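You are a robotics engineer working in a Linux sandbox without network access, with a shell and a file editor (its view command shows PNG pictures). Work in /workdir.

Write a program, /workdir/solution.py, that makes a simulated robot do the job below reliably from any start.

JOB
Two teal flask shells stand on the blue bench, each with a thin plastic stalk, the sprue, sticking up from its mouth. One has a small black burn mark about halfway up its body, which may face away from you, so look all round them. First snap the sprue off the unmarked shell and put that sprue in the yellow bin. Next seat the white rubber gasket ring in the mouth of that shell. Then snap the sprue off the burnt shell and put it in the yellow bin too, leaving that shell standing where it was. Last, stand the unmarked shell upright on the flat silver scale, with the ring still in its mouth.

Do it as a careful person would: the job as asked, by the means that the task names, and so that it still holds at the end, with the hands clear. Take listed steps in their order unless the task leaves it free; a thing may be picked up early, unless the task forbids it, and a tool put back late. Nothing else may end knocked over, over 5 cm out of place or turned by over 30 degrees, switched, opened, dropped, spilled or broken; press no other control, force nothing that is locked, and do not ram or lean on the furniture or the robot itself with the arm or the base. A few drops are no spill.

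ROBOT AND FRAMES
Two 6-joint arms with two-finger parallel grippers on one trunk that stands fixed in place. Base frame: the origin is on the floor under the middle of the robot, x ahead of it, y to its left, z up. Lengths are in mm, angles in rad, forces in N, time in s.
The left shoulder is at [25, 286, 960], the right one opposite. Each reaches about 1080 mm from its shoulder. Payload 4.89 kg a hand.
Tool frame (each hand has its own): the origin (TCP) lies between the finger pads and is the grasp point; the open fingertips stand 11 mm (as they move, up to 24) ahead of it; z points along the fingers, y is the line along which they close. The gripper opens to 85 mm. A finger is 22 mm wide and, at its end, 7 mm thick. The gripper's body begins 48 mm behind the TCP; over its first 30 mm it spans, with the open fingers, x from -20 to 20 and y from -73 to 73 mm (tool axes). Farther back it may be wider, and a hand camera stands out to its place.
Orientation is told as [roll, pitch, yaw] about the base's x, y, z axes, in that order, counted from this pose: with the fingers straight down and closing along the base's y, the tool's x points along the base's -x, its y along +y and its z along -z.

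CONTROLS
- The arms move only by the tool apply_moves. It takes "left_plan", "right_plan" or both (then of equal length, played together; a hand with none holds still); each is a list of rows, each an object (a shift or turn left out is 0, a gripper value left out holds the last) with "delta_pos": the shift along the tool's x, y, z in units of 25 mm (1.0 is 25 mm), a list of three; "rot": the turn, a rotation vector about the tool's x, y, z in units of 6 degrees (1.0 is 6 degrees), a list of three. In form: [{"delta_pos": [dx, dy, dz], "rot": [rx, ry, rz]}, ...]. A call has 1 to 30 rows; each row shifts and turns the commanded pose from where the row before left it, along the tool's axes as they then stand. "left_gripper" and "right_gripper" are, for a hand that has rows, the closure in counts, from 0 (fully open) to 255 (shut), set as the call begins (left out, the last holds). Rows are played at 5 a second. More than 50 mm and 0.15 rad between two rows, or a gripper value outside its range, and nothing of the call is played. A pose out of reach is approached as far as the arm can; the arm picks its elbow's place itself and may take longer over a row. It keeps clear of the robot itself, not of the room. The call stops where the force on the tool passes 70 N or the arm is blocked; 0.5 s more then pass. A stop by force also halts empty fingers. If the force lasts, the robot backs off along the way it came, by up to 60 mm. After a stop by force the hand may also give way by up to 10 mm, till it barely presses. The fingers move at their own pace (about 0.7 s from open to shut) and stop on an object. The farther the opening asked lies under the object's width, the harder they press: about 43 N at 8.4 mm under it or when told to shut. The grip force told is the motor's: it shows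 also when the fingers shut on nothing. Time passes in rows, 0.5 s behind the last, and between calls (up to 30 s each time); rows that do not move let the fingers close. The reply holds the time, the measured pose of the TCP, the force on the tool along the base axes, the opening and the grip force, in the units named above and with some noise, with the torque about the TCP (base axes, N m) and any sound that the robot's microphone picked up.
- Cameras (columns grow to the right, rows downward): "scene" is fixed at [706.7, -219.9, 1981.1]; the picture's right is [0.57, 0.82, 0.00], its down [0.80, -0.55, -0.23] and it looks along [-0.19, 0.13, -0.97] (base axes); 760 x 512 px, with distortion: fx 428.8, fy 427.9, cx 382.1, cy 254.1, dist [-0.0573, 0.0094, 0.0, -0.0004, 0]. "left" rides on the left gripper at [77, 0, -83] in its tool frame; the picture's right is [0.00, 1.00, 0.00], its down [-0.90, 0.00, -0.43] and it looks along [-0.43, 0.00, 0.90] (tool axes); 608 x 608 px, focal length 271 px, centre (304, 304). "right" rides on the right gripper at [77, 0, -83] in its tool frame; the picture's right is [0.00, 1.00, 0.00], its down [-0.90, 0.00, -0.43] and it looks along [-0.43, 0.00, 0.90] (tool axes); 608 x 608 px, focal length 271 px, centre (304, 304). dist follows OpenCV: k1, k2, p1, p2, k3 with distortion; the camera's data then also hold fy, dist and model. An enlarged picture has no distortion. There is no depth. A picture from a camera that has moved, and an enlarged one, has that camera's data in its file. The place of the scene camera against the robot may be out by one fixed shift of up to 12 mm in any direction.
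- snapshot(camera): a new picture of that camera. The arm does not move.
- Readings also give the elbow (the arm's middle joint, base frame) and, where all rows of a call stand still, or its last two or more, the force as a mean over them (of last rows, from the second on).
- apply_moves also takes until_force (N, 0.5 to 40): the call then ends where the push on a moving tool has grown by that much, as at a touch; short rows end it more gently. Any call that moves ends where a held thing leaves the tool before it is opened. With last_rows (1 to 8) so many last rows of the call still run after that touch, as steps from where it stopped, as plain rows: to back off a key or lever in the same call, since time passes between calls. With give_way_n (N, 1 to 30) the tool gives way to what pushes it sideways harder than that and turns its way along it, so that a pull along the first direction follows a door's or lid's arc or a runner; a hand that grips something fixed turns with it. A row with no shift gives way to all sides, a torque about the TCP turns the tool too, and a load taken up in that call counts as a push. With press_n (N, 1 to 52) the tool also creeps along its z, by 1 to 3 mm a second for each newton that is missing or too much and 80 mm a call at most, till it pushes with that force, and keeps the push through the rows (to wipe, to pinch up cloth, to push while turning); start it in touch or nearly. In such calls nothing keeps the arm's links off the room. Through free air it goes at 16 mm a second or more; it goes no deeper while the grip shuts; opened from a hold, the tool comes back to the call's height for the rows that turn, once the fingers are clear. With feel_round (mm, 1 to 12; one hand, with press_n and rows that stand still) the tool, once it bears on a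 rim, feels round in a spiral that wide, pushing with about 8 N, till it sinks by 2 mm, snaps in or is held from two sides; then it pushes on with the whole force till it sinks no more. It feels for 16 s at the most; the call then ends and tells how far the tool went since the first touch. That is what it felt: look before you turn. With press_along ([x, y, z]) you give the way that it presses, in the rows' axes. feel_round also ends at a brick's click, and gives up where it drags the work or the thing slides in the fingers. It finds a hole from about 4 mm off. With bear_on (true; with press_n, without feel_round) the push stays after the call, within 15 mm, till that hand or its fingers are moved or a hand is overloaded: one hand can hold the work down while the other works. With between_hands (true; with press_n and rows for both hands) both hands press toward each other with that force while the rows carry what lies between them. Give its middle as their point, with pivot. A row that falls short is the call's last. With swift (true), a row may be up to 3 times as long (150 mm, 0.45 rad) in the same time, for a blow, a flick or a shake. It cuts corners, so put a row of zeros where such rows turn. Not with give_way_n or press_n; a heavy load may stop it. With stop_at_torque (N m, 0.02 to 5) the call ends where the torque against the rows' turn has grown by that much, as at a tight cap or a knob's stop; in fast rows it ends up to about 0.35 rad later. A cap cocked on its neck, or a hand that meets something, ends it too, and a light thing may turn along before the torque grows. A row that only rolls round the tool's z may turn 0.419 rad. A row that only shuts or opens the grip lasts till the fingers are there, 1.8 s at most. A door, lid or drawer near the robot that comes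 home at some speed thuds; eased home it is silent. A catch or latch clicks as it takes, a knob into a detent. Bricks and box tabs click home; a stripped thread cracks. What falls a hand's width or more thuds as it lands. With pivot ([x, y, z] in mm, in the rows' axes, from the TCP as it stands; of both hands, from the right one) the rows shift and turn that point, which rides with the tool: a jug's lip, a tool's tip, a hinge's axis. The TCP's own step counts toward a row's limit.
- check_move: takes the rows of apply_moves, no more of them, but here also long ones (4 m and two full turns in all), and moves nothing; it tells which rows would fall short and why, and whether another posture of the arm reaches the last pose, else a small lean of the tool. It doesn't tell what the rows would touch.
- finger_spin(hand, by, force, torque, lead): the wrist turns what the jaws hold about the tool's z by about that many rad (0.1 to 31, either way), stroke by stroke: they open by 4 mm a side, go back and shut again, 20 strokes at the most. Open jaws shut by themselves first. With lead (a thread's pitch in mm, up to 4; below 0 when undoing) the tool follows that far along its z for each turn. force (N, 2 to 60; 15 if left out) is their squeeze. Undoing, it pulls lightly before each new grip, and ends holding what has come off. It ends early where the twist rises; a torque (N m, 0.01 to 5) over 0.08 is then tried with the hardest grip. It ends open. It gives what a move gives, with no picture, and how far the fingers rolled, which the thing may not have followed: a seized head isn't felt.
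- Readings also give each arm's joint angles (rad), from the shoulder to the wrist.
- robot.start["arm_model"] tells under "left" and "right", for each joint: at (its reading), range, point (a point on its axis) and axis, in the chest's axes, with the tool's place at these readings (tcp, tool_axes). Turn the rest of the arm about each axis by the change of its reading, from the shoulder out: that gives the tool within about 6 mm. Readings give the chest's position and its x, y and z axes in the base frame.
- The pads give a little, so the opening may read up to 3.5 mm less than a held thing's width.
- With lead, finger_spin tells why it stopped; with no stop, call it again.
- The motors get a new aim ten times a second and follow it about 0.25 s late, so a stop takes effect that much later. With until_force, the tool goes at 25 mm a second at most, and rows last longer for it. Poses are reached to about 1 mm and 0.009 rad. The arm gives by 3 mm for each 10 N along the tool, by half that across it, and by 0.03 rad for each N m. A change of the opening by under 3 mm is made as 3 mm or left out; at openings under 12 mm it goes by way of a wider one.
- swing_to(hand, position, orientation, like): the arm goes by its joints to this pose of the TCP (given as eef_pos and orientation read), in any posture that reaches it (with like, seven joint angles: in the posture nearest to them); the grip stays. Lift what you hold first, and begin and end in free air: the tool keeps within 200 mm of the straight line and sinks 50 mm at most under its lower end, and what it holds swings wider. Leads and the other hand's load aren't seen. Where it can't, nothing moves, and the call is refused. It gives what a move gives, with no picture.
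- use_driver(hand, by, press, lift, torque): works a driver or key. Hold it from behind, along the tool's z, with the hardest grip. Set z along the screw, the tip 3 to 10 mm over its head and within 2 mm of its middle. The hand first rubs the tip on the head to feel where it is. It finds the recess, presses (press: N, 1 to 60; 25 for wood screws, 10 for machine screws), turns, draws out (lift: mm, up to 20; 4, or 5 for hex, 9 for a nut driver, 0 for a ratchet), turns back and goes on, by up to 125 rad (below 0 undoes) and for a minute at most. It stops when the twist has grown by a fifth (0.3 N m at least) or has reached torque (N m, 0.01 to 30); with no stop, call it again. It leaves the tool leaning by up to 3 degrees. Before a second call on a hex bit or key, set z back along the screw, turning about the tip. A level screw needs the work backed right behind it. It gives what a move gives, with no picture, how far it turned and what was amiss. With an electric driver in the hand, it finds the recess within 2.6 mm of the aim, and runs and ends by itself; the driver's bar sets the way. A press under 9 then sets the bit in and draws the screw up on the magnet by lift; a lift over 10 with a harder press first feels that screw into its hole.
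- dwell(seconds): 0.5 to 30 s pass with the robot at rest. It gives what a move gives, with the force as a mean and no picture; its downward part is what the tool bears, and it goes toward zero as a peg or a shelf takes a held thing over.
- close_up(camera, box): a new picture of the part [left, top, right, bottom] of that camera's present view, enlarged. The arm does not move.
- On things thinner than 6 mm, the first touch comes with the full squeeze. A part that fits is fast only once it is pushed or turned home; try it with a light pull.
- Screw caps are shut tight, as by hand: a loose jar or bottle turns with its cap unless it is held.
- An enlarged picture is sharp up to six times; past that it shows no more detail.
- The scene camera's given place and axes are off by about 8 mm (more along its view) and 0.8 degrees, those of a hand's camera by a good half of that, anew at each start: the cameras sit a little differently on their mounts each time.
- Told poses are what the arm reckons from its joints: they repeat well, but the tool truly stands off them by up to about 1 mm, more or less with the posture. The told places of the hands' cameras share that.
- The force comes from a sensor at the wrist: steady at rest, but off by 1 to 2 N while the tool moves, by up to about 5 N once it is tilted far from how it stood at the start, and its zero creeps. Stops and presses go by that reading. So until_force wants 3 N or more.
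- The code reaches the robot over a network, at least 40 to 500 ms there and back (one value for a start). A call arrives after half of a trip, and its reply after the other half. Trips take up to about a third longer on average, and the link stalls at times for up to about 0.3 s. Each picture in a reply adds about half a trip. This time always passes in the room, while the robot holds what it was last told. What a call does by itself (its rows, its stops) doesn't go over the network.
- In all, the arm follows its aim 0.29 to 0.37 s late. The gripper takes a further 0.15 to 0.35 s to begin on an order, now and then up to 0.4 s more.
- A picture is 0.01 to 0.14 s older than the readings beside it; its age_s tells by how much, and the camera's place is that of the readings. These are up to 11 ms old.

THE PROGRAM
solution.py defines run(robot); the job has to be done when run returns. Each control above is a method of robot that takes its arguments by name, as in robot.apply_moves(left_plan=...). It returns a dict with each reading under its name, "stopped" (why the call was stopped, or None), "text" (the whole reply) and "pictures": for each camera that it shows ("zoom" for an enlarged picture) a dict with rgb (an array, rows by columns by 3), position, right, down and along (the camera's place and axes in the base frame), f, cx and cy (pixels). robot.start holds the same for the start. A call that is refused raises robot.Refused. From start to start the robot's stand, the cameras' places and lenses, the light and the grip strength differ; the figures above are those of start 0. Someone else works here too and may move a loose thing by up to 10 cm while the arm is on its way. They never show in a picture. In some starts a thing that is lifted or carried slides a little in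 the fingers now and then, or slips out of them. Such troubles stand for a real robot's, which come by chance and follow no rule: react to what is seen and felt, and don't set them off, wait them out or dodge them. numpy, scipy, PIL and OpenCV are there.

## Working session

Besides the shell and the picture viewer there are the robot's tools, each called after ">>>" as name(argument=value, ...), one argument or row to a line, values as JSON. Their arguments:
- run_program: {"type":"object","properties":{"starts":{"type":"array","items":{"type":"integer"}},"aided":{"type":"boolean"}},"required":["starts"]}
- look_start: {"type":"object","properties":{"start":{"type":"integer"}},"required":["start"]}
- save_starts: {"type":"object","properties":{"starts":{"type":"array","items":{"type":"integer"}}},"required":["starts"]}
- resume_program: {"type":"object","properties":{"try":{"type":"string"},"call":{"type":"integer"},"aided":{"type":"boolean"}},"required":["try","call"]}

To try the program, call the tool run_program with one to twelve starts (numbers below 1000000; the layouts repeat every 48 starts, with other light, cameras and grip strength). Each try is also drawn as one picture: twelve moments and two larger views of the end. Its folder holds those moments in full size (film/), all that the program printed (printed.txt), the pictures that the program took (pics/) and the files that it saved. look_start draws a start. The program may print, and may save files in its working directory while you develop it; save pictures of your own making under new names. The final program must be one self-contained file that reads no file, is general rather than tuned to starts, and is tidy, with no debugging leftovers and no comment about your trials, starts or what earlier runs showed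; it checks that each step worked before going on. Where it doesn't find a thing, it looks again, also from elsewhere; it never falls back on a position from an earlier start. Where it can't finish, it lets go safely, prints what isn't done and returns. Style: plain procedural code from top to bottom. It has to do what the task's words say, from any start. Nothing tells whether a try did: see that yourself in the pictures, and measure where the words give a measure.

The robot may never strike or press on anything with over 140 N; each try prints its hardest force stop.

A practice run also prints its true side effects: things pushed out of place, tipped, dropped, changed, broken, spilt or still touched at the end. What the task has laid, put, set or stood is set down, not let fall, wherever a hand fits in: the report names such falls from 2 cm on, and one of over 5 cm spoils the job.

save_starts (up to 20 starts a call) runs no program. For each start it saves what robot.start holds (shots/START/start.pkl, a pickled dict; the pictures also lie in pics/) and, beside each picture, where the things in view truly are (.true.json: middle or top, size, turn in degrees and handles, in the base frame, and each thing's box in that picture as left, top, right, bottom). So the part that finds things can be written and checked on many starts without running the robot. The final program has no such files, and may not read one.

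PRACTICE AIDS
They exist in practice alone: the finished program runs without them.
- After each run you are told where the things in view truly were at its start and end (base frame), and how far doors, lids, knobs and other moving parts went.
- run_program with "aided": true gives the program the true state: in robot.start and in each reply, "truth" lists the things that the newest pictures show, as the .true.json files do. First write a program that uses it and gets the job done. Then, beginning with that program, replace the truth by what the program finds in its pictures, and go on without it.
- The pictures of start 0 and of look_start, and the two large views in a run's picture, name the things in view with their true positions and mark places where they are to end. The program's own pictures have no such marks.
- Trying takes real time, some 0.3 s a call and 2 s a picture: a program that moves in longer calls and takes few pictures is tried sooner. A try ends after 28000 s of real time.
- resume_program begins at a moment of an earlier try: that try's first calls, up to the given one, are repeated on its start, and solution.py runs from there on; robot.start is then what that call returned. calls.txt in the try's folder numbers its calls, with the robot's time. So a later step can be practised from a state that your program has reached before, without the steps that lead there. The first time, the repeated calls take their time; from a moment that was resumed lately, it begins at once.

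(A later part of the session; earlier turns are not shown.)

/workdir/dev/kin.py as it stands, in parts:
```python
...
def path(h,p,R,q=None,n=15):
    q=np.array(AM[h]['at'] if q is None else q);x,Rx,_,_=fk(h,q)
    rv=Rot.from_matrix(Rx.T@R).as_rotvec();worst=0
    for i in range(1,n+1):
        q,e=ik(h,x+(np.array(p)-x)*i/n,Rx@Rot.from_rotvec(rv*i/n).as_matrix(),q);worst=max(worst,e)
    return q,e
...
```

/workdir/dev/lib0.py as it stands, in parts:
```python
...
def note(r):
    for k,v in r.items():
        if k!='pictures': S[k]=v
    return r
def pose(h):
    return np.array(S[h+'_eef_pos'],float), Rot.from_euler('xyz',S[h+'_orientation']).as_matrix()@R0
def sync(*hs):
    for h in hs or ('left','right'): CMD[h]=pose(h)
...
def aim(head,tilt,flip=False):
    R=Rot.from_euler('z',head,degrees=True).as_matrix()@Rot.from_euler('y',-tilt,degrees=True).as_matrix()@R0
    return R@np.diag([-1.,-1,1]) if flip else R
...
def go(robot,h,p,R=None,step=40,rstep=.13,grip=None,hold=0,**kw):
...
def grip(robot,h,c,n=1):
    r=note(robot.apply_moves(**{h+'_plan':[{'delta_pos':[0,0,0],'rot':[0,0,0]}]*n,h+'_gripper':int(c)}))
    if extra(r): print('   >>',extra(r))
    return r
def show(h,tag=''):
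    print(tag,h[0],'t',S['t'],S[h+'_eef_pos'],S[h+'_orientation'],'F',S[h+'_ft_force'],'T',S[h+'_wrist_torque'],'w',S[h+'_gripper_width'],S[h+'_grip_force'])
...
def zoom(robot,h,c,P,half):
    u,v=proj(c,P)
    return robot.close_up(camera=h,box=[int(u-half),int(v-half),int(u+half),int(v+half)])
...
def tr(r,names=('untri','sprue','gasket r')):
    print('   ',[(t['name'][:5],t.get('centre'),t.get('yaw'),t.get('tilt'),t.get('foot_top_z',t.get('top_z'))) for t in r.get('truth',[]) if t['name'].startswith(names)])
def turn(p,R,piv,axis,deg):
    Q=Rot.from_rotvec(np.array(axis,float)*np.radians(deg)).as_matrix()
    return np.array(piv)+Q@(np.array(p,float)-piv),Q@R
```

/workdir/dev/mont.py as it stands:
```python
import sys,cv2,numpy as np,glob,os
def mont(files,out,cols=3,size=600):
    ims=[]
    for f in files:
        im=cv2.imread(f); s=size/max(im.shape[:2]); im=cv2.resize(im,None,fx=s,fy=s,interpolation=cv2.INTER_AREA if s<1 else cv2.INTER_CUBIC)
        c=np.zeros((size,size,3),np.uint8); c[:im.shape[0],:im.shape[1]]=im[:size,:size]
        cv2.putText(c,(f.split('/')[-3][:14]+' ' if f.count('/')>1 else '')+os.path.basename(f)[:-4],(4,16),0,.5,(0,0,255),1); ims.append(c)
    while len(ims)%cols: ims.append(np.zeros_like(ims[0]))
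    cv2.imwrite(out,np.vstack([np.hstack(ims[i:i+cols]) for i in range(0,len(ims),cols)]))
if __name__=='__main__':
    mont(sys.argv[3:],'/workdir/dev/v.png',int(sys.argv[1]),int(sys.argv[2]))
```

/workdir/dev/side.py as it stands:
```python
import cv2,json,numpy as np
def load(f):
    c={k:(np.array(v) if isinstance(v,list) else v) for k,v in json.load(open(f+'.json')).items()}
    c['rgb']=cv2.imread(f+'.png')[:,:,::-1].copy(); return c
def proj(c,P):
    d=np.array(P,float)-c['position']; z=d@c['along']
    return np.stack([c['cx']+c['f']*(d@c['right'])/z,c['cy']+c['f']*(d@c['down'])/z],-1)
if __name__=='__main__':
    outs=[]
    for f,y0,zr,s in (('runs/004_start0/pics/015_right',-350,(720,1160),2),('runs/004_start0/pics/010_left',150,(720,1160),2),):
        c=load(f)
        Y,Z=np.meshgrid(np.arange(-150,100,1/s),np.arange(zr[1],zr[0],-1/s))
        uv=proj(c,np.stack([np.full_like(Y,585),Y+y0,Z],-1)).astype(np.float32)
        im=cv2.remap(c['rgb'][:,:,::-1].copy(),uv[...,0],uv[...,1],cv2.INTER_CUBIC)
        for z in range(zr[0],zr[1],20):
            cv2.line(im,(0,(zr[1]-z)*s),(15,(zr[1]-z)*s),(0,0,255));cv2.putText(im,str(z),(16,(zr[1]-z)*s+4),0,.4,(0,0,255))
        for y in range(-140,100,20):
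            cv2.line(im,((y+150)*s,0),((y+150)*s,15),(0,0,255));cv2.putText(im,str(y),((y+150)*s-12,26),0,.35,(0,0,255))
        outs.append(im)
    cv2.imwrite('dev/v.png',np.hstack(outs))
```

```bash
cd /workdir; D=$(ls -d runs/* | tail -1); head -20 $D/printed.txt | cut -c1-330
```

```text
 l t 4.9 [584.8, 150.1, 1118.1] [-0.002, -0.523, 0.0] F [0.9, 0.2, -0.7] T [0.0, 0.08, -0.03] w 35.2 0.0
gripped l t 6.6 [584.7, 150.1, 1117.9] [-0.002, -0.523, 0.0] F [0.9, 0.4, -0.7] T [-0.03, 0.11, -0.05] w 6.8 41.5
press l t 8.3 [584.6, 150.1, 1117.9] [-0.002, -0.525, 0.0] F [1.4, 0.1, 7.0] T [0.05, 0.18, -0.01] w 6.8 41.7
bend0.7 l t 9.9 [584.3, 150.0, 1117.9] [0.0, -0.532, 0.0] F [1.8, 0.2, 8.2] T [0.0, 0.44, -0.03] w 6.8 41.3
bend1.4 l t 11.6 [583.8, 149.9, 1117.8] [0.002, -0.539, 0.0] F [2.1, 0.2, 7.3] T [0.01, 0.45, -0.02] w 6.8 41.7
bend2.1 l t 13.3 [582.8, 150.3, 1117.9] [-0.002, -0.553, 0.002] F [1.9, -0.5, 7.6] T [0.05, 0.41, -0.01] w 6.8 41.3
bend2.8 l t 14.9 [582.1, 150.0, 1117.8] [0.0, -0.565, 0.0] F [2.2, -0.5, 7.6] T [0.04, 0.51, 0.01] w 6.8 41.3
bend3.5 l t 16.6 [581.5, 150.0, 1118.2] [-0.002, -0.581, 0.002] F [2.6, 0.1, 8.8] T [0.08, 0.49, -0.01] w 6.8 41.2
bend5 l t 18.3 [579.8, 150.1, 1118.2] [-0.002, -0.604, 0.002] F [2.6, -0.4, 9.6] T [0.11, 0.48, 0.01] w 6.8 41.5
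bend7 l t 19.9 [577.9, 150.1, 1118.2] [-0.002, -0.64, 0.002] F [2.4, -0.2, 9.1] T [0.12, 0.42, 0.01] w 6.8 41.7
bend10 l t 21.6 [576.0, 150.1, 1118.2] [0.0, -0.693, 0.002] F [2.2, -0.3, 9.9] T [0.1, 0.37, 0.03] w 6.8 41.8
    [('untri', [583.0, 126.0, 903.0], -90.0, 1, [720.0, 1087.0]), ('sprue', [580.0, 150.0, 1102.0], -90.0, 1, [1063.0, 1142.0]), ('flask', [585.0, -374.0, 903.0], -90.0, 0, [720.0, 1085.0]), ('sprue', [585.0, -350.0, 1102.0], -90.0, 0, [1062.0, 1141.0])]
lift l t 23.7 [575.8, 149.7, 1121.4] [0.003, -0.698, -0.002] F [1.5, -0.3, -3.7] T [0.09, 0.1, 0.0] w 6.8 41.2
lift l t 25.4 [575.3, 149.8, 1162.6] [0.003, -0.698, -0.002] F [1.5, -0.3, -4.2] T [0.1, 0.05, 0.01] w 6.8 41.8
    [('untri', [584.0, 127.0, 948.0], -90.0, 2, [763.0, 1133.0]), ('sprue', [579.0, 150.0, 1147.0], -90.0, 2, [1107.0, 1186.0]), ('flask', [585.0, -374.0, 903.0], -90.0, 0, [720.0, 1085.0]), ('sprue', [585.0, -350.0, 1102.0], -90.0, 0, [1062.0, 1141.0])]
 r t 31.0 [584.5, -349.5, 1118.2] [-0.001, -0.521, 0.002] F [-0.9, 0.3, 0.0] T [-0.07, -0.12, -0.03] w 35.2 0.0
gripped r t 32.8 [584.9, -349.8, 1117.9] [0.0, -0.521, 0.002] F [-0.8, 0.0, 0.1] T [-0.05, -0.11, -0.01] w 6.8 41.4
press r t 34.5 [584.9, -349.8, 1117.9] [0.0, -0.521, 0.002] F [-0.7, 0.1, 0.3] T [-0.06, -0.09, -0.01] w 6.8 41.7
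bend0.7 r t 36.2 [584.4, -349.9, 1118.0] [0.001, -0.527, 0.0] F [-0.9, 0.0, 0.6] T [-0.04, 0.13, -0.01] w 6.8 41.7
bend1.4 r t 37.9 [583.2, -349.3, 1118.3] [-0.002, -0.536, 0.002] F [-1.0, -0.4, 1.6] T [0.03, 0.26, 0.02] w 6.8 41.8
```

```bash
cd /workdir; cat > dev/e5.py <<'EOF'
def cnt(w): return int(round(255*(1-w/85)))
def run(robot):
    note(robot.start);sync()
    L,R='left','right'
    h,y,press,tilt=L,150,4,45
    Rl=aim(0,tilt); pl=np.array([585,y,1118.])
    go(robot,h,[480,y,1260],Rl,grip=150)
    go(robot,h,pl-Rl[:,2]*70,Rl,grip=150)
    go(robot,h,pl,Rl,step=20); show(h)
    grip(robot,h,255); show(h,'gripped')
    pl[2]-=press
    go(robot,h,pl,Rl,hold=3); show(h,'press')
    for a in (1,2,3,4,6,8):
        r=go(robot,h,*turn(pl,Rl,[585,y,1064-press],[1,0,0],a),hold=3); show(h,f'bend{a}')
        if 'pop' in r['text']: break
    tr(robot.snapshot(camera=h),('untri','sprue'))
    go(robot,h,pl+[0,0,10],Rl,hold=3); show(h,'lift')
    go(robot,h,pl+[0,0,80],hold=3); show(h,'lift')
    tr(robot.snapshot(camera=h),('untri','sprue'))
    go(robot,h,[590,-100,1150],aim(0,0))
    go(robot,R,[480,-330,1150],aim(90,70)); show(R); robot.snapshot(camera=R)
    go(robot,R,[340,-300,1300],aim(0,0))
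    go(robot,h,[595,-100,900],aim(0,0)); robot.snapshot(camera=h)
    go(robot,h,[595,-100,800],aim(0,0)); show(h)
    go(robot,h,[595,-100,750],aim(0,0),until_force=4); show(h); tr(robot.snapshot(camera=h),('sprue','sample'))
    grip(robot,h,cnt(25),3); tr(robot.snapshot(camera=h),('sprue','sample'))
    go(robot,h,[595,-100,1200],aim(0,0))
    go(robot,h,[650,350,1200],aim(0,0),grip=cnt(16))
    go(robot,h,[650,350,830],aim(0,0)); r=robot.snapshot(camera=h); zoom(robot,h,r['pictures'][h],[650,350,725],80)
    go(robot,h,[650,350,760],aim(0,0),hold=2); show(h,'over ring')
    go(robot,h,[650,350,735],aim(0,0),until_force=4); show(h,'touch')
    p,_=pose(h)
    go(robot,h,p+[0,0,1.5],hold=3); show(h,'up')
    for w in (28,32,36,40,45):
        grip(robot,h,cnt(w),3); show(h,f'open{w}')
    tr(robot.snapshot(camera=h),('gasket r',))
    go(robot,h,[650,350,800],step=10); show(h); r=robot.snapshot(camera=h); tr(r,('gasket r',))
EOF
cat dev/lib0.py dev/e5.py > solution.py; cat > dev/last.sh <<'EOF'
#!/bin/bash
ls -d /workdir/runs/* | sort -V | tail -${1:-1}
EOF
chmod +x dev/last.sh
```

```text
(no output)
```

>>> run_program(
  starts=[0],
  aided=true,
)

```text
start 0: the program ran to its end; ended at 69 s after 42 calls; force stops 0; side effects: shell tipped; shell on the floor; sample bin was pushed out of place; ring is still touched; shell/sprue was dropped, not set down; sprue was let fall 8 cm into its place; picture: runs/008_start0/film.png
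truly, at the start (base frame, mm): untrimmed flask shell middle [585.0, 126.0, 903.0], turned -90.0 degrees; sprue middle [585.0, 150.0, 1102.0], turned -90.0 degrees; sample bin middle [580.0, -100.0, 782.0], turned 0.0 degrees; gasket ring middle [650.0, 350.0, 723.0]; shell top [585.0, 150.0, 1067.0], turned -90.0 degrees; flask shell with a black burn mark middle [585.0, -374.0, 903.0], turned -90.0 degrees; sprue middle [585.0, -350.0, 1102.0], turned -90.0 degrees; bench scale middle [840.0, -240.0, 729.0], turned -90.0 degrees
truly, at the end (base frame, mm): untrimmed flask shell middle [305.0, -301.0, 63.0], turned 139.0 degrees; sprue middle [639.0, -96.0, 727.0], turned -62.0 degrees; sample bin middle [635.0, -145.0, 782.0], turned -2.0 degrees; gasket ring middle [649.0, 350.0, 779.0]; shell top [213.0, -440.0, 73.0], turned 139.0 degrees; flask shell with a black burn mark middle [585.0, -374.0, 903.0], turned -90.0 degrees; sprue middle [585.0, -350.0, 1102.0], turned -90.0 degrees; bench scale middle [840.0, -240.0, 729.0], turned -90.0 degrees; white rag middle [745.0, 562.0, 724.0], its own corners [[758.0, 644.0, 728.0], [802.0, 499.0, 722.0], [718.0, 489.0, 724.0], [683.0, 612.0, 723.0]], 91% lying open; gasket tray middle [815.0, 120.0, 731.0], turned -90.0 degrees; power switch of the foil press middle [934.0, 205.0, 785.0], turned to 90.0 degrees (shut 0.0, open 90.0); heat switch of the foil press middle [934.0, 135.0, 785.0], turned to 90.0 degrees (shut 0.0, open 90.0); dwell switch of the foil press middle [934.0, 65.0, 785.0], turned to 0.0 degrees (shut 0.0, open 90.0)
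truly, parts that move: bench scale tare button slides from 0 (shut) to 2 (open) mm: -0 at the start, -0 to -0 on the way, -0 at the end; stop button of the foil press slides from 0 (shut) to 6 (open) mm: -0 at the start, -0 to -0 on the way, -0 at the end; stamp button of the foil press slides from 0 (shut) to 6 (open) mm: -0 at the start, -0 to -0 on the way, -0 at the end; dwell switch of the foil press turns from 0 (shut) to 90 (open) degrees: 0 at the start, 0 to 0 on the way, 0 at the end; heat switch of the foil press turns from 0 (shut) to 90 (open) degrees: 90 at the start, 90 to 90 on the way, 90 at the end; power switch of the foil press turns from 0 (shut) to 90 (open) degrees: 90 at the start, 90 to 90 on the way, 90 at the end
150.1] [0.004, -1.22, 1.566] F [-3.4, -0.9, 0.3] T [0.13, -0.12, -0.49] w 85.1 0.1
   >> ['heard: pop, thud']
 l t 38.1 [596.0, -100.7, 806.9] [-0.002, 0.01, 0.005] F [0.2, -0.2, 13.0] T [0.15, 0.36, 0.07] w 6.4 40.6
   >> ["stopped in row 1 (left hand): the force on the tool changed by as much as was asked; the commanded pose now lies on the row's line, as far along as the tool got"]
STOP stopped in row 1 (left hand): the force on the tool changed by as much as was asked; the commanded pose now lies on the row's line, as far along as the tool got
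 l t 39.3 [594.9, -100.3, 805.3] [0.0, 0.007, 0.007] F [-0.8, 0.2, 0.2] T [-0.04, -0.04, 0.02] w 6.4 41.3
    [('sprue', [588.0, -100.0, 823.0], -77.0, 140, [786.0, 860.0]), ('sampl', [635.0, -145.0, 782.0], -2.0, 0, [720.0, 845.0]), ('sprue', [585.0, -350.0, 1102.0], -90.0, 0, [1062.0, 1141.0])]
    [('sprue', [639.0, -96.0, 727.0], -62.0, 90, [723.0, 732.0]), ('sampl', [635.0, -145.0, 782.0], -2.0, 0, [720.0, 845.0]), ('sprue', [585.0, -350.0, 1102.0], -90.0, 0, [1062.0, 1141.0])]
over ring l t 53.6 [653.2, 350.4, 761.1] [0.0, -0.007, -0.003] F [-0.8, 0.1, -0.1] T [-0.01, -0.13, 0.01] w 16.1 0.0
   >> ["stopped in row 1 (left hand): the force on the tool changed by as much as was asked; the commanded pose now lies on the row's line, as far along as the tool got"]
STOP stopped in row 1 (left hand): the force on the tool changed by as much as was asked; the commanded pose now lies on the row's line, as far along as the tool got
touch l t 55.5 [653.3, 350.4, 744.1] [0.0, -0.007, -0.003] F [-0.2, -0.2, 0.9] T [-0.03, -0.04, 0.01] w 16.1 0.0
up l t 57.1 [653.4, 350.3, 745.0] [0.0, -0.007, -0.003] F [-0.3, 0.0, 0.0] T [0.0, -0.05, 0.0] w 16.1 0.0
open28 l t 59.0 [653.4, 350.3, 745.0] [0.0, -0.007, -0.003] F [-0.4, 0.3, 0.0] T [-0.03, -0.06, 0.0] w 27.9 0.1
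open32 l t 60.9 [653.3, 350.3, 745.0] [0.0, -0.007, -0.003] F [-0.2, 0.3, 0.0] T [-0.04, -0.04, 0.0] w 31.9 0.1
open36 l t 62.7 [653.3, 350.3, 745.0] [0.0, -0.007, -0.003] F [-0.2, 0.1, -0.1] T [-0.01, -0.03, 0.0] w 36.1 0.1
open40 l t 64.6 [653.3, 350.3, 745.0] [0.0, -0.007, -0.003] F [0.0, 0.2, -0.2] T [-0.02, 0.0, -0.01] w 39.6 0.1
open45 l t 66.5 [653.4, 350.3, 745.0] [0.0, -0.007, -0.003] F [-0.1, 0.2, 0.0] T [-0.03, -0.02, 0.0] w 44.4 0.0
    [('gaske', [652.0, 351.0, 725.0], None, None, 729.0)]
 l t 68.9 [650.0, 349.7, 799.9] [0.0, -0.009, -0.003] F [0.0, 0.5, -0.3] T [-0.06, -0.01, -0.02] w 44.4 0.1
    [('gaske', [649.0, 350.0, 779.0], None, None, 783.0)]
```

```bash
cd /workdir; D=$(dev/last.sh); head -22 $D/printed.txt | cut -c1-250; python3 dev/mont.py 3 480 $(ls $D/pics/*.png | grep -v 000_ | tail -9)
```

```text
 l t 5.3 [585.2, 150.4, 1117.8] [0.0, -0.784, 0.0] F [2.2, -0.4, -0.7] T [0.03, 0.18, 0.02] w 35.2 0.1
gripped l t 7.0 [585.1, 150.2, 1117.6] [-0.002, -0.785, 0.0] F [2.5, -0.6, -0.9] T [-0.01, 0.18, -0.01] w 6.4 41.1
press l t 8.7 [585.0, 149.9, 1117.6] [-0.001, -0.787, 0.0] F [3.0, -1.0, 7.2] T [0.03, 0.23, 0.0] w 6.4 40.7
bend1 l t 10.3 [585.1, 149.3, 1117.8] [0.012, -0.787, -0.009] F [2.9, 0.0, 6.8] T [-0.14, 0.13, 0.07] w 6.4 40.9
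bend2 l t 12.0 [584.9, 148.8, 1117.9] [0.024, -0.787, -0.017] F [2.8, -0.1, 6.8] T [-0.38, 0.13, 0.07] w 6.4 41.3
bend3 l t 13.7 [584.8, 147.5, 1117.9] [0.04, -0.787, -0.03] F [2.0, 0.1, 7.1] T [-0.66, 0.17, -0.02] w 6.4 40.9
bend4 l t 15.4 [584.7, 146.7, 1117.8] [0.054, -0.787, -0.038] F [1.5, -0.7, 7.1] T [-0.8, 0.21, 0.01] w 6.8 41.1
bend6 l t 17.0 [584.2, 143.5, 1118.7] [0.089, -0.787, -0.065] F [1.3, -1.3, 7.3] T [-1.14, 0.21, -0.02] w 7.3 41.1
bend8 l t 18.7 [584.3, 142.0, 1118.5] [0.136, -0.784, -0.099] F [1.7, -0.9, 8.0] T [-1.32, 0.14, -0.08] w 8.4 42.2
    [('untri', [585.0, 123.0, 903.0], -90.0, 1, [719.0, 1088.0]), ('sprue', [584.0, 143.0, 1103.0], -90.0, 2, [1062.0, 1143.0]), ('sprue', [585.0, -350.0, 1102.0], -90.0, 0, [1062.0, 1141.0])]
lift l t 21.0 [585.5, 150.8, 1123.3] [-0.002, -0.784, 0.002] F [1.8, -0.2, -3.3] T [0.05, 0.1, 0.0] w 6.4 41.6
lift l t 22.8 [584.7, 150.5, 1194.0] [-0.002, -0.784, 0.002] F [1.7, -0.6, -3.2] T [0.1, 0.11, 0.02] w 6.4 41.0
    [('untri', [584.0, 127.0, 979.0], -91.0, 0, [796.0, 1161.0]), ('sprue', [584.0, 151.0, 1178.0], -91.0, 0, [1138.0, 1217.0]), ('sprue', [585.0, -350.0, 1102.0], -90.0, 0, [1062.0, 1141.0])]
 r t 29.7 [479.7, -329.6, 1150.1] [0.004, -1.22, 1.566] F [-3.4, -0.9, 0.3] T [0.13, -0.12, -0.49] w 85.1 0.1
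   >> ['heard: pop, thud']
 l t 38.1 [596.0, -100.7, 806.9] [-0.002, 0.01, 0.005] F [0.2, -0.2, 13.0] T [0.15, 0.36, 0.07] w 6.4 40.6
   >> ["stopped in row 1 (left hand): the force on the tool changed by as much as was asked; the commanded pose now lies on the row's line, as far along as the tool got"]
STOP stopped in row 1 (left hand): the force on the tool changed by as much as was asked; the commanded pose now lies on the row's line, as far along as the tool got
 l t 39.3 [594.9, -100.3, 805.3] [0.0, 0.007, 0.007] F [-0.8, 0.2, 0.2] T [-0.04, -0.04, 0.02] w 6.4 41.3
    [('sprue', [588.0, -100.0, 823.0], -77.0, 140, [786.0, 860.0]), ('sampl', [635.0, -145.0, 782.0], -2.0, 0, [720.0, 845.0]), ('sprue', [585.0, -350.0, 1102.0], -90.0, 0, [1062.0, 1141.0])]
    [('sprue', [639.0, -96.0, 727.0], -62.0, 90, [723.0, 732.0]), ('sampl', [635.0, -145.0, 782.0], -2.0, 0, [720.0, 845.0]), ('sprue', [585.0, -350.0, 1102.0], -90.0, 0, [1062.0, 1141.0])]
over ring l t 53.6 [653.2, 350.4, 761.1] [0.0, -0.007, -0.003] F [-0.8, 0.1, -0.1] T [-0.01, -0.13, 0.01] w 16.1 0.0
```

View /workdir/dev/v.png

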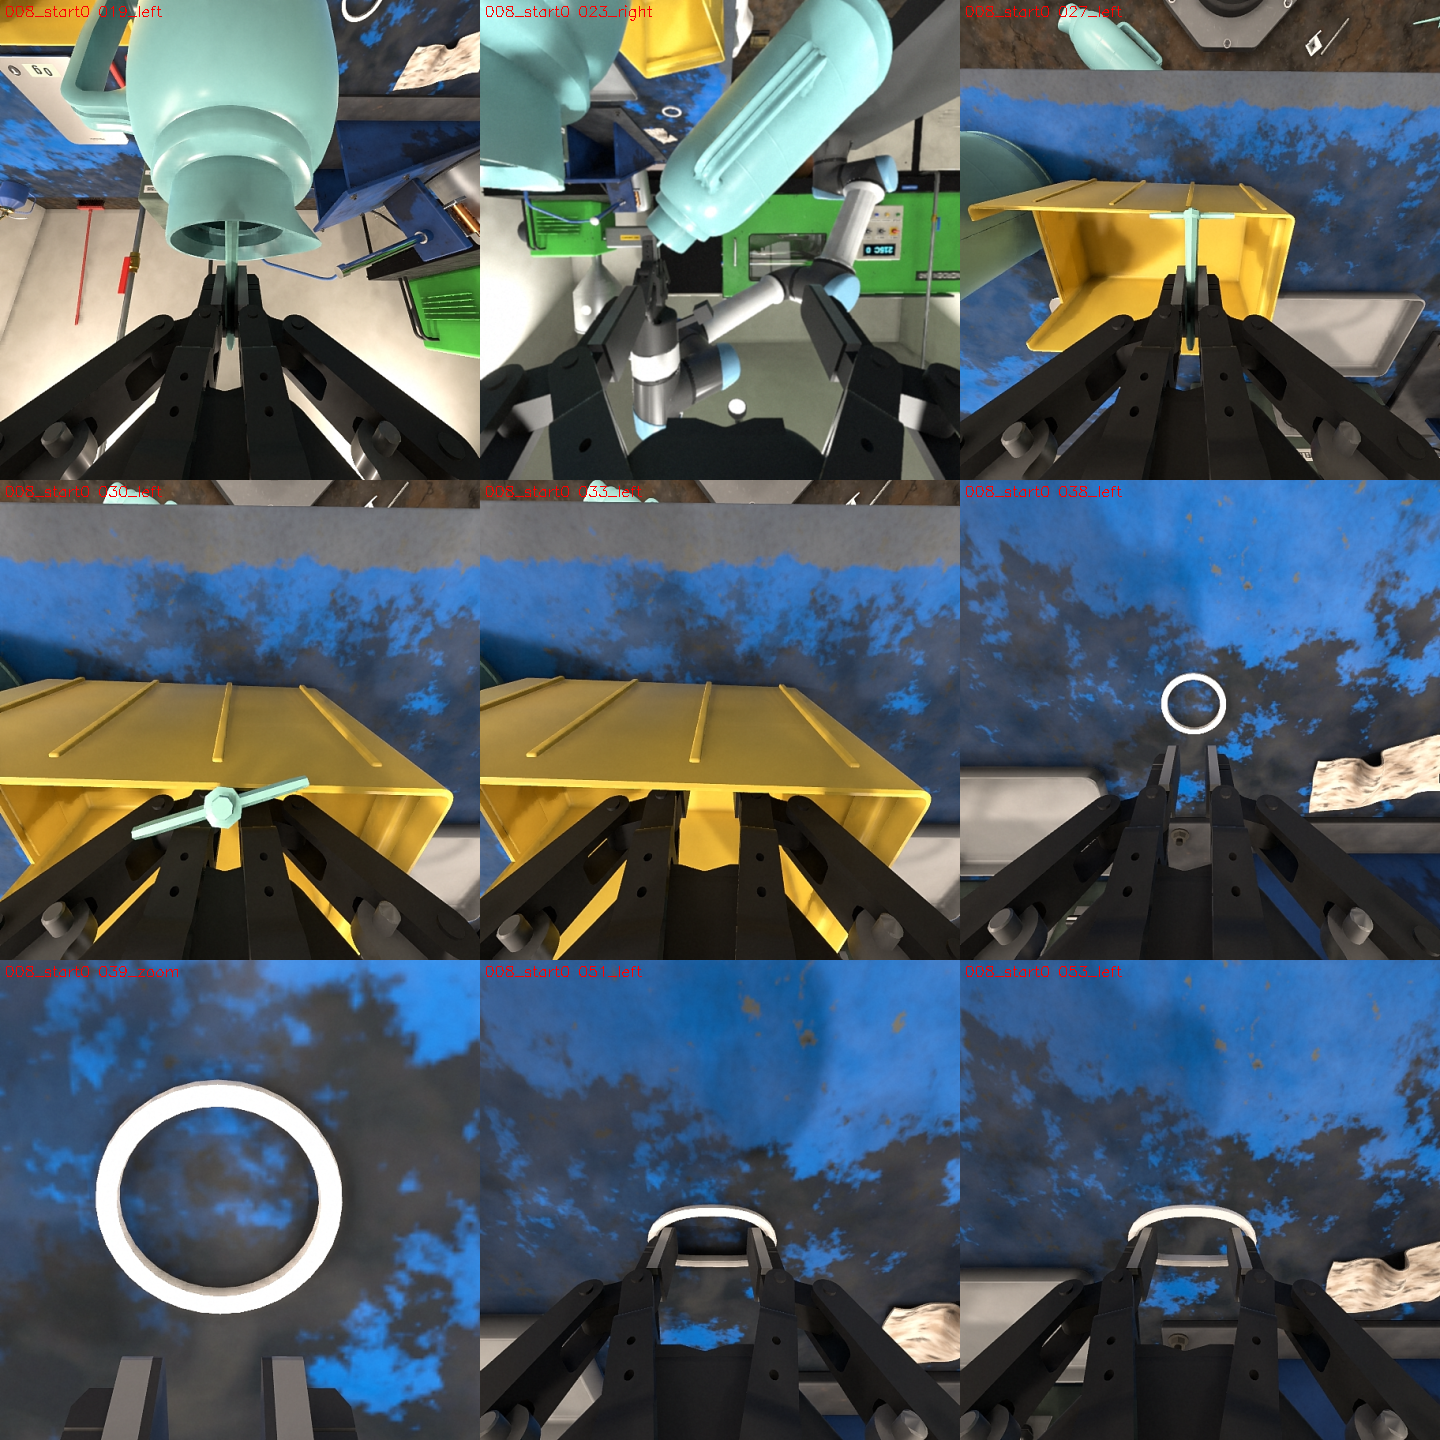

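```bash
cd /workdir; cat > dev/rect.py <<'EOF'
import sys; sys.path.insert(0,'/workdir/dev')
from side import *
def top(c,x0,y0,z,hx,hy,s=2,grid=20):
    X,Y=np.meshgrid(np.arange(-hx,hx,1/s),np.arange(-hy,hy,1/s),indexing='ij')
    uv=proj(c,np.stack([X+x0,Y+y0,np.full_like(X,z)],-1)).astype(np.float32)
    im=cv2.remap(c['rgb'][:,:,::-1].copy(),uv[...,0],uv[...,1],cv2.INTER_CUBIC)
    for x in range(-hx//grid*grid+grid,hx,grid):
        cv2.line(im,(0,int((x+hx)*s)),(12,int((x+hx)*s)),(0,0,255));cv2.putText(im,str(x),(13,int((x+hx)*s)+4),0,.35,(0,0,255))
    for y in range(-hy//grid*grid+grid,hy,grid):
        cv2.line(im,(int((y+hy)*s),0),(int((y+hy)*s),12),(0,0,255));cv2.putText(im,str(y),(int((y+hy)*s)-12,23),0,.35,(0,0,255))
    return im
if __name__=='__main__':
    c=load('runs/004_start0/pics/005_left'); d=load('shots/0/pics/000_right')
    cv2.imwrite('dev/v.png',np.vstack([np.hstack([top(k,580,-100,z,100,150) for z in (845,724)]) for k in (c,d)]))
EOF
python3 dev/rect.py
```

```text
(no output)
```

View /workdir/dev/v.png

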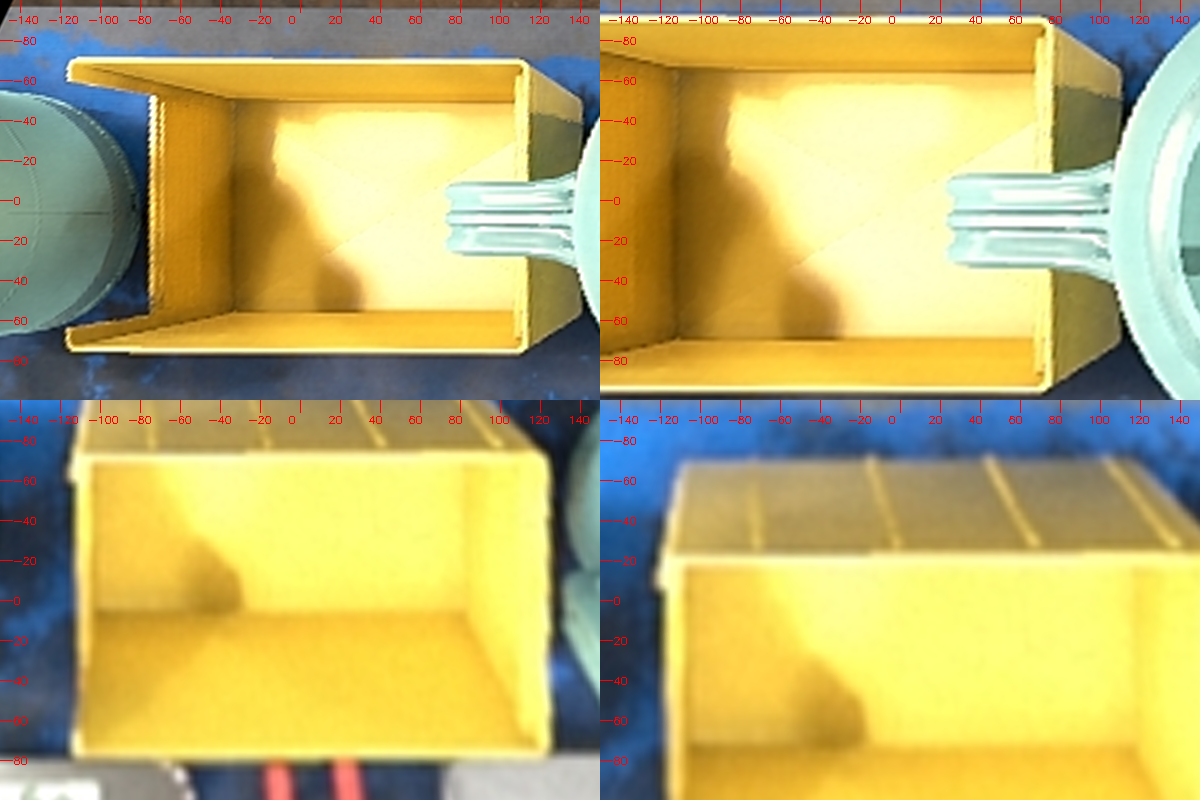

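```bash
cd /workdir; mkdir -p src; cat > src/a_head.py <<'EOF'
"""Trim two flask shells, seat a gasket in the unmarked one and stand it on the scale.

Lengths are in mm and in the base frame; angles are in degrees unless said otherwise.
A pose is a pair (position, rotation matrix whose columns are the tool's axes).
"""
import itertools
from types import SimpleNamespace

import cv2
import numpy as np
from scipy import ndimage
from scipy.optimize import least_squares
from scipy.spatial.transform import Rotation

# The bench and the things on it; their heights count from the bench top.
BENCH_Z = 720.0
BODY_R, COLLAR_R, BORE_R = 74.0, 37.0, 26.5
SEAT_H, RIM_H, SPRUE_FOOT_H, SPRUE_TOP_H = 347.0, 365.0, 343.0, 421.0
BODY_PROFILE = [(0, 75), (240, 73), (280, 69), (305, 58), (315, 50), (327, 50), (330, 37), (365, 37)]
RING_OUT_R, RING_IN_R, RING_H = 31.5, 25.3, 7.0
BIN_SIZE, BIN_H = (233.0, 148.0), 125.0
SCALE_SIZE, SCALE_H = (220.0, 170.0), 18.0

# The robot.
HANDS = ("left", "right")
JOINTS = [0, 1, 3, 4, 5, 6]
FINGERS_DOWN = np.diag([-1.0, 1.0, -1.0])
CAMERA_IN_TOOL = np.array([77.0, 0.0, -83.0])
FULL_OPEN = 85.0
TRAVEL_Z = BENCH_Z + SPRUE_TOP_H + 90
STILL_ROW = {"delta_pos": [0.0, 0.0, 0.0], "rot": [0.0, 0.0, 0.0]}
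UP = np.array([0.0, 0.0, 1.0])


class CannotFinish(Exception):
    """A step has failed and there is nothing left to try."""


# ---------------------------------------------------------------- geometry

def heading(angle):
    """Level unit vector at this angle from the base's x."""
    return np.array([np.cos(np.radians(angle)), np.sin(np.radians(angle)), 0.0])


def angle_of(vector):
    return np.degrees(np.arctan2(vector[1], vector[0]))


def above(xy, height):
    """The point at this height over the bench."""
    return np.array([xy[0], xy[1], BENCH_Z + height])


def turn(axis, angle):
    return Rotation.from_rotvec(np.asarray(axis) * np.radians(angle)).as_matrix()


def turn_between(start, end):
    """Rotation vector (rad), in the axes of start, that leads to end."""
    return Rotation.from_matrix(start.T @ end).as_rotvec()


def attitude(yaw, lean=0.0, toward=0.0):
    """Fingers down and turned by yaw, then leant so that they point toward a heading."""
    return turn(heading(toward - 90), lean) @ turn(UP, yaw) @ FINGERS_DOWN


def swung(pose, pivot, axis, angle):
    """The pose turned about an axis through the pivot."""
    rotation = turn(axis, angle)
    return pivot + rotation @ (pose[0] - pivot), rotation @ pose[1]


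def shifted(pose, shift):
    return pose[0] + shift, pose[1]


def straight(start, end, step=40.0):
    """Poses along the straight way from start (left out) to end, each within a row of the last."""
    shift, spin = end[0] - start[0], turn_between(start[1], end[1])
    count = int(np.ceil(max(np.linalg.norm(shift) / step, np.linalg.norm(spin) / (step / 300), 1)))
    return [(start[0] + shift * t, start[1] @ Rotation.from_rotvec(spin * t).as_matrix())
            for t in np.arange(1, count + 1) / count]


def tip_reach(opening):
    """How far the fingertips stand ahead of the TCP at this opening."""
    return 24.0 - 13.0 * (opening / FULL_OPEN) ** 2.6

EOF
cat > src/b_arm.py <<'EOF'

# ---------------------------------------------------------------- arm model and clearance

def forward(cell, hand, joints):
    """Tool pose, and each joint's point and axis, at these joint angles (rad)."""
    model = cell.arms[hand]
    rotation, origin = cell.chest_axes, cell.chest
    points, axes = [], []
    for j in JOINTS:
        point, axis = np.array(model["point"][j]), np.array(model["axis"][j])
        points.append(rotation @ point + origin)
        axes.append(rotation @ axis)
        step = cv2.Rodrigues(axis * (joints[j] - model["at"][j]))[0]
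        origin, rotation = origin + rotation @ (point - step @ point), rotation @ step
    pose = rotation @ model["tcp"] + origin, rotation @ np.transpose(model["tool_axes"])
    return pose, np.array(points), np.array(axes)


def inverse(cell, hand, pose, seed=None):
    """Joint angles for the pose, well away from limits and singular postures; else None."""
    model = cell.arms[hand]
    joints = np.array(model["at"] if seed is None else seed, float)
    low, high = np.transpose(model["range"]) + [[0.1], [-0.1]]
    low[[3, 5]], high[[3, 5]] = (0.3, 0.35), (2.5, 2.8)
    for _ in range(40):
        (position, rotation), points, axes = forward(cell, hand, joints)
        error = np.r_[(pose[0] - position) / 300, rotation @ turn_between(rotation, pose[1])]
        if np.linalg.norm(error) < 1e-3:
            if seed is None:
                joints[6] = (joints[6] + np.pi) % (2 * np.pi) - np.pi
            return joints if low[6] < joints[6] < high[6] else None
        jacobian = np.vstack([np.cross(axes, position - points).T / 300, axes.T])
        step = jacobian.T @ np.linalg.solve(jacobian @ jacobian.T + 1e-3 * np.eye(6), error)
        joints[JOINTS] += step / max(1.0, np.abs(step[:5]).max() / 0.3, abs(step[5]))
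        joints[JOINTS[:5]] = np.clip(joints, low, high)[JOINTS[:5]]
    return None


def arm_balls(cell, hand, joints, opening):
    """Rows of (x, y, z, radius) that cover the arm, the gripper's body and the camera."""
    (position, rotation), points, axes = forward(cell, hand, joints)
    elbow, wrist_1, wrist_2, flange = points[2:]
    wrist_3 = flange - rotation[:, 2] * 100
    links = [(elbow, wrist_1, 45, 9), (wrist_1 + 0.15 * (wrist_1 - wrist_2), wrist_2, 44, 4),
             (wrist_2 + 0.2 * (wrist_2 - wrist_3), wrist_3, 44, 4),
             (wrist_3 - rotation[:, 2] * 20, position - rotation[:, 2] * 105, 42, 5)]
    balls = [np.c_[np.linspace(a, b, count), np.full(count, radius)] for a, b, radius, count in links]
    knuckle = 43 + 10 * opening / FULL_OPEN
    gripper = np.array([[0, 0, -75, 28], [0, knuckle, -62, 22], [0, -knuckle, -62, 22],
                        [*CAMERA_IN_TOOL, 24], [55, 0, -105, 24]], float)
    gripper[:, :3] = gripper[:, :3] @ rotation.T + position
    return np.vstack(balls + [gripper])


def box_distance(excess):
    """Signed distance from a solid, given by how much each coordinate exceeds its bounds."""
    return np.linalg.norm(np.maximum(excess, 0), axis=-1) + np.minimum(excess.max(axis=-1), 0)


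def shell_distance(shell, points):
    local = (points - above(shell.xy, 0)) @ turn(UP, shell.spout)
    radius, height = np.hypot(local[:, 0], local[:, 1]), local[:, 2]
    drums = [(BODY_R + 2, 285), (62, 310), (51, 328), (COLLAR_R, RIM_H)]
    if shell.has_sprue:
        drums.append((5, SPRUE_TOP_H))
    boxes = [((-100, 0, 188), (28, 15, 84)), ((40, 0, 357), (13, 20, 8))]
    parts = [box_distance(np.c_[radius - r, height - top]) for r, top in drums]
    parts += [box_distance(np.abs(local - middle) - half) for middle, half in boxes]
    return np.min(parts, axis=0)


def bin_distance(tub, points):
    local = (points - above(tub.xy, 0)) @ turn(UP, tub.yaw)
    wall = box_distance(np.abs(local[:, :2]) - np.array(BIN_SIZE) / 2 + 4)
    return box_distance(np.c_[np.abs(wall) - 4, local[:, 2] - BIN_H])


def gap(cell, balls, ignore=None):
    """Least distance of these balls from the bench, the bin and the shells."""
    points = balls[:, :3]
    parts = [points[:, 2] - BENCH_Z]
    parts += [shell_distance(shell, points) for shell in cell.shells if shell is not ignore]
    if cell.bin is not None:
        parts.append(bin_distance(cell.bin, points))
    return (np.min(parts, axis=0) - balls[:, 3]).min()


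def clearance(cell, hand, poses, opening=FULL_OPEN, seed=None):
    """Least clearance of the arm over a run of poses; -inf if it cannot follow them."""
    least = np.inf
    for pose in poses:
        seed = inverse(cell, hand, pose, seed)
        if seed is None:
            return -np.inf
        least = min(least, gap(cell, arm_balls(cell, hand, seed, opening)))
    return least


def overhead(cell, hand, pose, seed=None):
    """The pose lifted to travelling height, leant outward if the reach calls for it."""
    position = np.r_[pose[0][:2], max(pose[0][2], TRAVEL_Z)]
    outward = angle_of(position - cell.shoulder[hand])
    for lean in (0, 10, 20, 30, 40):
        lifted = position, turn(heading(outward - 90), lean) @ pose[1]
        if inverse(cell, hand, lifted, seed) is not None:
            return lifted
    return None


def way_down(cell, hand, pose, rise):
    """Poses from travelling height to the pose, of which the last rise mm are plumb."""
    near = shifted(pose, rise * UP)
    top = overhead(cell, hand, near)
    if top is None:
        return None
    return [top] + straight(top, near) + straight(near, pose)


def best_pose(cell, hand, options, rise, opening, enough=25.0):
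    """Of (pose, cost) options, the one that best trades its cost against clearance."""
    best, best_score = None, -np.inf
    for pose, cost in sorted(options, key=lambda option: option[1]):
        if enough - cost <= best_score:
            break
        room = clearance(cell, hand, [pose], opening)
        if room < 3 or min(room, enough) - cost <= best_score:
            continue
        way = way_down(cell, hand, pose, rise)
        room = clearance(cell, hand, way, opening) if way else -np.inf
        if room >= 3 and min(room, enough) - cost > best_score:
            best, best_score = pose, min(room, enough) - cost
    return best


# ---------------------------------------------------------------- moving

def tool_pose(cell, hand):
    rotation = Rotation.from_euler("xyz", cell.reading[hand + "_orientation"]).as_matrix()
    return np.array(cell.reading[hand + "_eef_pos"], float), rotation @ FINGERS_DOWN


def joints_of(cell, hand):
    return np.array(cell.reading[hand + "_joint angles"], float)


def opening_of(cell, hand):
    return cell.reading[hand + "_gripper_width"]


def play(cell, hand, poses, opening=None, in_touch=False, **options):
    """Lead the hand through the poses; returns the reply's text, and why it stopped if it did.

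    Rows count from the commanded pose, so that is tracked, and tied to the measured one
    whenever the hand is free.
    """
    rows, last = [], cell.commanded[hand]
    for pose in poses:
        rows.append({"delta_pos": (last[1].T @ (pose[0] - last[0]) / 25).tolist(),
                     "rot": (turn_between(last[1], pose[1]) / np.radians(6)).tolist()})
        last = pose
    if opening is not None:
        options[hand + "_gripper"] = int(round(255 * (1 - opening / FULL_OPEN)))
    text, stopped = "", None
    for first in range(0, len(rows), 30):
        cell.reading = cell.robot.apply_moves(**{hand + "_plan": rows[first:first + 30]}, **options)
        text, stopped = text + cell.reading["text"], cell.reading["stopped"]
        if stopped:
            break
    if stopped or not in_touch:
        position, rotation = tool_pose(cell, hand)
        error = turn_between(last[1], rotation)
        trust = 1.0 if np.linalg.norm(error) > 0.02 else 0.3
        last = position, last[1] @ Rotation.from_rotvec(error * trust).as_matrix()
    cell.commanded[hand] = last
    return text, stopped


def move(cell, hand, pose, step=40.0, rest=0, **options):
    """Go straight to the pose and stay there for some rows."""
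    return play(cell, hand, straight(cell.commanded[hand], pose, step) + [pose] * rest, **options)


def settle(cell, hand, pose, tolerance=0.6):
    """Take out what is left of the position error."""
    for _ in range(3):
        if np.linalg.norm(tool_pose(cell, hand)[0] - pose[0]) < tolerance:
            return
        move(cell, hand, pose, rest=1)


def set_jaws(cell, hand, opening, **options):
    return play(cell, hand, [cell.commanded[hand]], opening=opening, **options)


def steady_force(cell, hand):
    cell.reading = cell.robot.dwell(seconds=0.8)
    return np.array(cell.reading[hand + "_ft_force"])


def by_joints(cell, hand, start, end, step):
    """Poses along the even turn of the joints from one pose to another."""
    first, last = inverse(cell, hand, start), inverse(cell, hand, end)
    if first is None or last is None:
        return straight(start, end, step)
    marks = [forward(cell, hand, joints)[0] for joints in np.linspace(first, last, 60)]
    poses, last_kept = [], start
    for mark, following in zip(marks[1:], marks[2:]):
        if len(straight(last_kept, following, step)) > 1:
            poses += straight(last_kept, mark, step)
            last_kept = mark
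    return poses + straight(last_kept, end, step)


def travel(cell, hand, pose, rise=0.0, step=40.0, opening=None):
    """Go to the pose over the top of things, or directly where there is ample room."""
    start = cell.commanded[hand]
    poses = by_joints(cell, hand, start, pose, step)
    fingers = np.array([[*position, 70.0] for position, _ in poses])
    if min(gap(cell, fingers), clearance(cell, hand, poses[::2]) - 40) < 0:
        top, down = overhead(cell, hand, start), way_down(cell, hand, pose, rise)
        if top is None or down is None:
            raise CannotFinish("a place is out of reach")
        poses = straight(start, top, step) + by_joints(cell, hand, top, down[0], step)
        for mark in down[1:]:
            poses += straight(poses[-1], mark, step)
    _, stopped = play(cell, hand, poses, opening=opening)
    if stopped and "force" in stopped:
        raise CannotFinish("the arm met something on its way")
    settle(cell, hand, pose, tolerance=3.0)
    return stopped


def park(cell, hand):
    """Draw the hand back to its own side, clear of the bench and of the other arm."""
    shoulder = cell.shoulder[hand]
    travel(cell, hand, (np.array([340.0, 1.3 * shoulder[1], TRAVEL_Z + 60]), attitude(0)))
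    cell.parked.add(hand)


def take_turn(cell, hand):
    """Let this hand have the bench to itself."""
    for other in HANDS:
        if other != hand and other not in cell.parked:
            park(cell, other)
    cell.parked.discard(hand)


def new_cell(robot):
    """All that the steps know and share."""
    start = robot.start
    cell = SimpleNamespace(robot=robot, reading=start, arms=start["arm_model"],
                           chest=np.array(start["chest position"]),
                           chest_axes=np.transpose(start["chest axes"]),
                           shells=[], bin=None, parked=set(), camera_error={}, done=[])
    cell.commanded = {hand: tool_pose(cell, hand) for hand in HANDS}
    cell.shoulder = {hand: forward(cell, hand, joints_of(cell, hand))[1][0] for hand in HANDS}
    return cell

EOF
cat > dev/t1.py <<'EOF'
import pickle,time
exec(open('/workdir/src/a_head.py').read());exec(open('/workdir/src/b_arm.py').read())
np.set_printoptions(suppress=True,precision=2,linewidth=200)
st=pickle.load(open('/workdir/shots/0/start.pkl','rb'))
cell=new_cell(SimpleNamespace(start=st))
for dx,dy in ((0,0),(0,50),(50,50),(50,100),(50,0)):
    cell.shells=[SimpleNamespace(xy=np.array([585.+dx,y+dy]),spout=90,has_sprue=True) for y in (150,-350)]
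    cell.bin=SimpleNamespace(xy=np.array([580.+dx,-100+dy]),yaw=90)
    for hand in HANDS:
        t=time.time();res=[]
        for along,across,yaw,lean,toward in itertools.product((-45,-20,0,20,45),(0,15),(0,180,30,-30,150,-150),(0,10,20),(-45,0,45)):
            if lean==0 and toward: continue
            R=attitude(yaw,lean,toward); foot=above(cell.bin.xy+[across,along],4)
            pose=(foot-R[:,2]*60,R)
            res.append((round(clearance(cell,hand,[pose],15),1),along,across,yaw,lean,toward))
        res.sort(reverse=True);print(dx,dy,hand,round(time.time()-t,1),[tuple(float(v) for v in r) for r in res[:4]], 'upright',[tuple(float(v) for v in r) for r in res if r[4]==0][:1])
EOF
python3 dev/t1.py
```

```text
0 0 left 0.9 [(1.0, 0.0, 0.0, 180.0, 20.0, 45.0), (0.9, 0.0, 0.0, 0.0, 20.0, 45.0), (0.1, -20.0, 15.0, 150.0, 20.0, 45.0), (-0.0, -20.0, 15.0, 180.0, 20.0, 0.0)] upright [(-10.5, -45.0, 15.0, 180.0, 0.0, 0.0)]
0 0 right 1.1 [(12.4, 20.0, 0.0, 180.0, 10.0, 0.0), (9.8, 0.0, 15.0, 180.0, 20.0, -45.0), (9.8, -20.0, 15.0, 180.0, 20.0, -45.0), (9.8, -45.0, 15.0, 180.0, 20.0, -45.0)] upright [(2.2, 45.0, 15.0, 30.0, 0.0, 0.0)]
0 50 left 0.9 [(1.0, 45.0, 0.0, 180.0, 20.0, 45.0), (1.0, 20.0, 0.0, 180.0, 20.0, 45.0), (1.0, 0.0, 0.0, 180.0, 20.0, 45.0), (0.9, 45.0, 0.0, 0.0, 20.0, 45.0)] upright [(-10.4, -45.0, 15.0, -30.0, 0.0, 0.0)]
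0 50 right 1.1 [(9.8, 0.0, 15.0, 180.0, 20.0, -45.0), (9.8, -20.0, 15.0, 180.0, 20.0, -45.0), (9.8, -45.0, 15.0, 180.0, 20.0, -45.0), (8.9, 20.0, 15.0, 150.0, 10.0, -45.0)] upright [(2.2, 45.0, 15.0, 30.0, 0.0, 0.0)]
50 50 left 0.9 [(2.9, 20.0, 15.0, 180.0, 20.0, 45.0), (2.9, 20.0, 15.0, -150.0, 20.0, 45.0), (2.9, 0.0, 15.0, 180.0, 20.0, 45.0), (2.9, 0.0, 15.0, -150.0, 20.0, 45.0)] upright [(-10.0, -45.0, 0.0, 180.0, 0.0, 0.0)]
50 50 right 1.1 [(9.8, 0.0, 15.0, 180.0, 20.0, -45.0), (9.8, -20.0, 15.0, 180.0, 20.0, -45.0), (9.8, -45.0, 15.0, 180.0, 20.0, -45.0), (8.9, 20.0, 15.0, 150.0, 10.0, -45.0)] upright [(2.2, 45.0, 15.0, 30.0, 0.0, 0.0)]
50 100 left 0.9 [(10.1, 20.0, 15.0, 180.0, 20.0, 45.0), (10.0, 0.0, 15.0, 180.0, 20.0, 45.0), (7.5, 45.0, 15.0, 180.0, 20.0, 45.0), (6.6, 45.0, 15.0, -150.0, 20.0, 45.0)] upright [(-9.1, -45.0, 0.0, 180.0, 0.0, 0.0)]
50 100 right 1.0 [(9.8, 0.0, 15.0, 180.0, 20.0, -45.0), (9.8, -20.0, 15.0, 180.0, 20.0, -45.0), (8.9, 20.0, 15.0, 150.0, 10.0, -45.0), (7.6, -45.0, 15.0, 180.0, 20.0, -45.0)] upright [(2.2, 45.0, 15.0, 30.0, 0.0, 0.0)]
50 0 left 0.9 [(1.0, 45.0, 0.0, 180.0, 20.0, 45.0), (1.0, 20.0, 0.0, 180.0, 20.0, 45.0), (1.0, 0.0, 0.0, 180.0, 20.0, 45.0), (0.9, 45.0, 0.0, 0.0, 20.0, 45.0)] upright [(-10.5, -45.0, 15.0, 180.0, 0.0, 0.0)]
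50 0 right 1.0 [(12.4, 20.0, 0.0, 180.0, 10.0, 0.0), (10.4, 0.0, 0.0, 180.0, 10.0, 0.0), (9.8, 0.0, 15.0, 180.0, 20.0, -45.0), (9.8, -20.0, 15.0, 180.0, 20.0, -45.0)] upright [(2.2, 45.0, 15.0, 30.0, 0.0, 0.0)]
```

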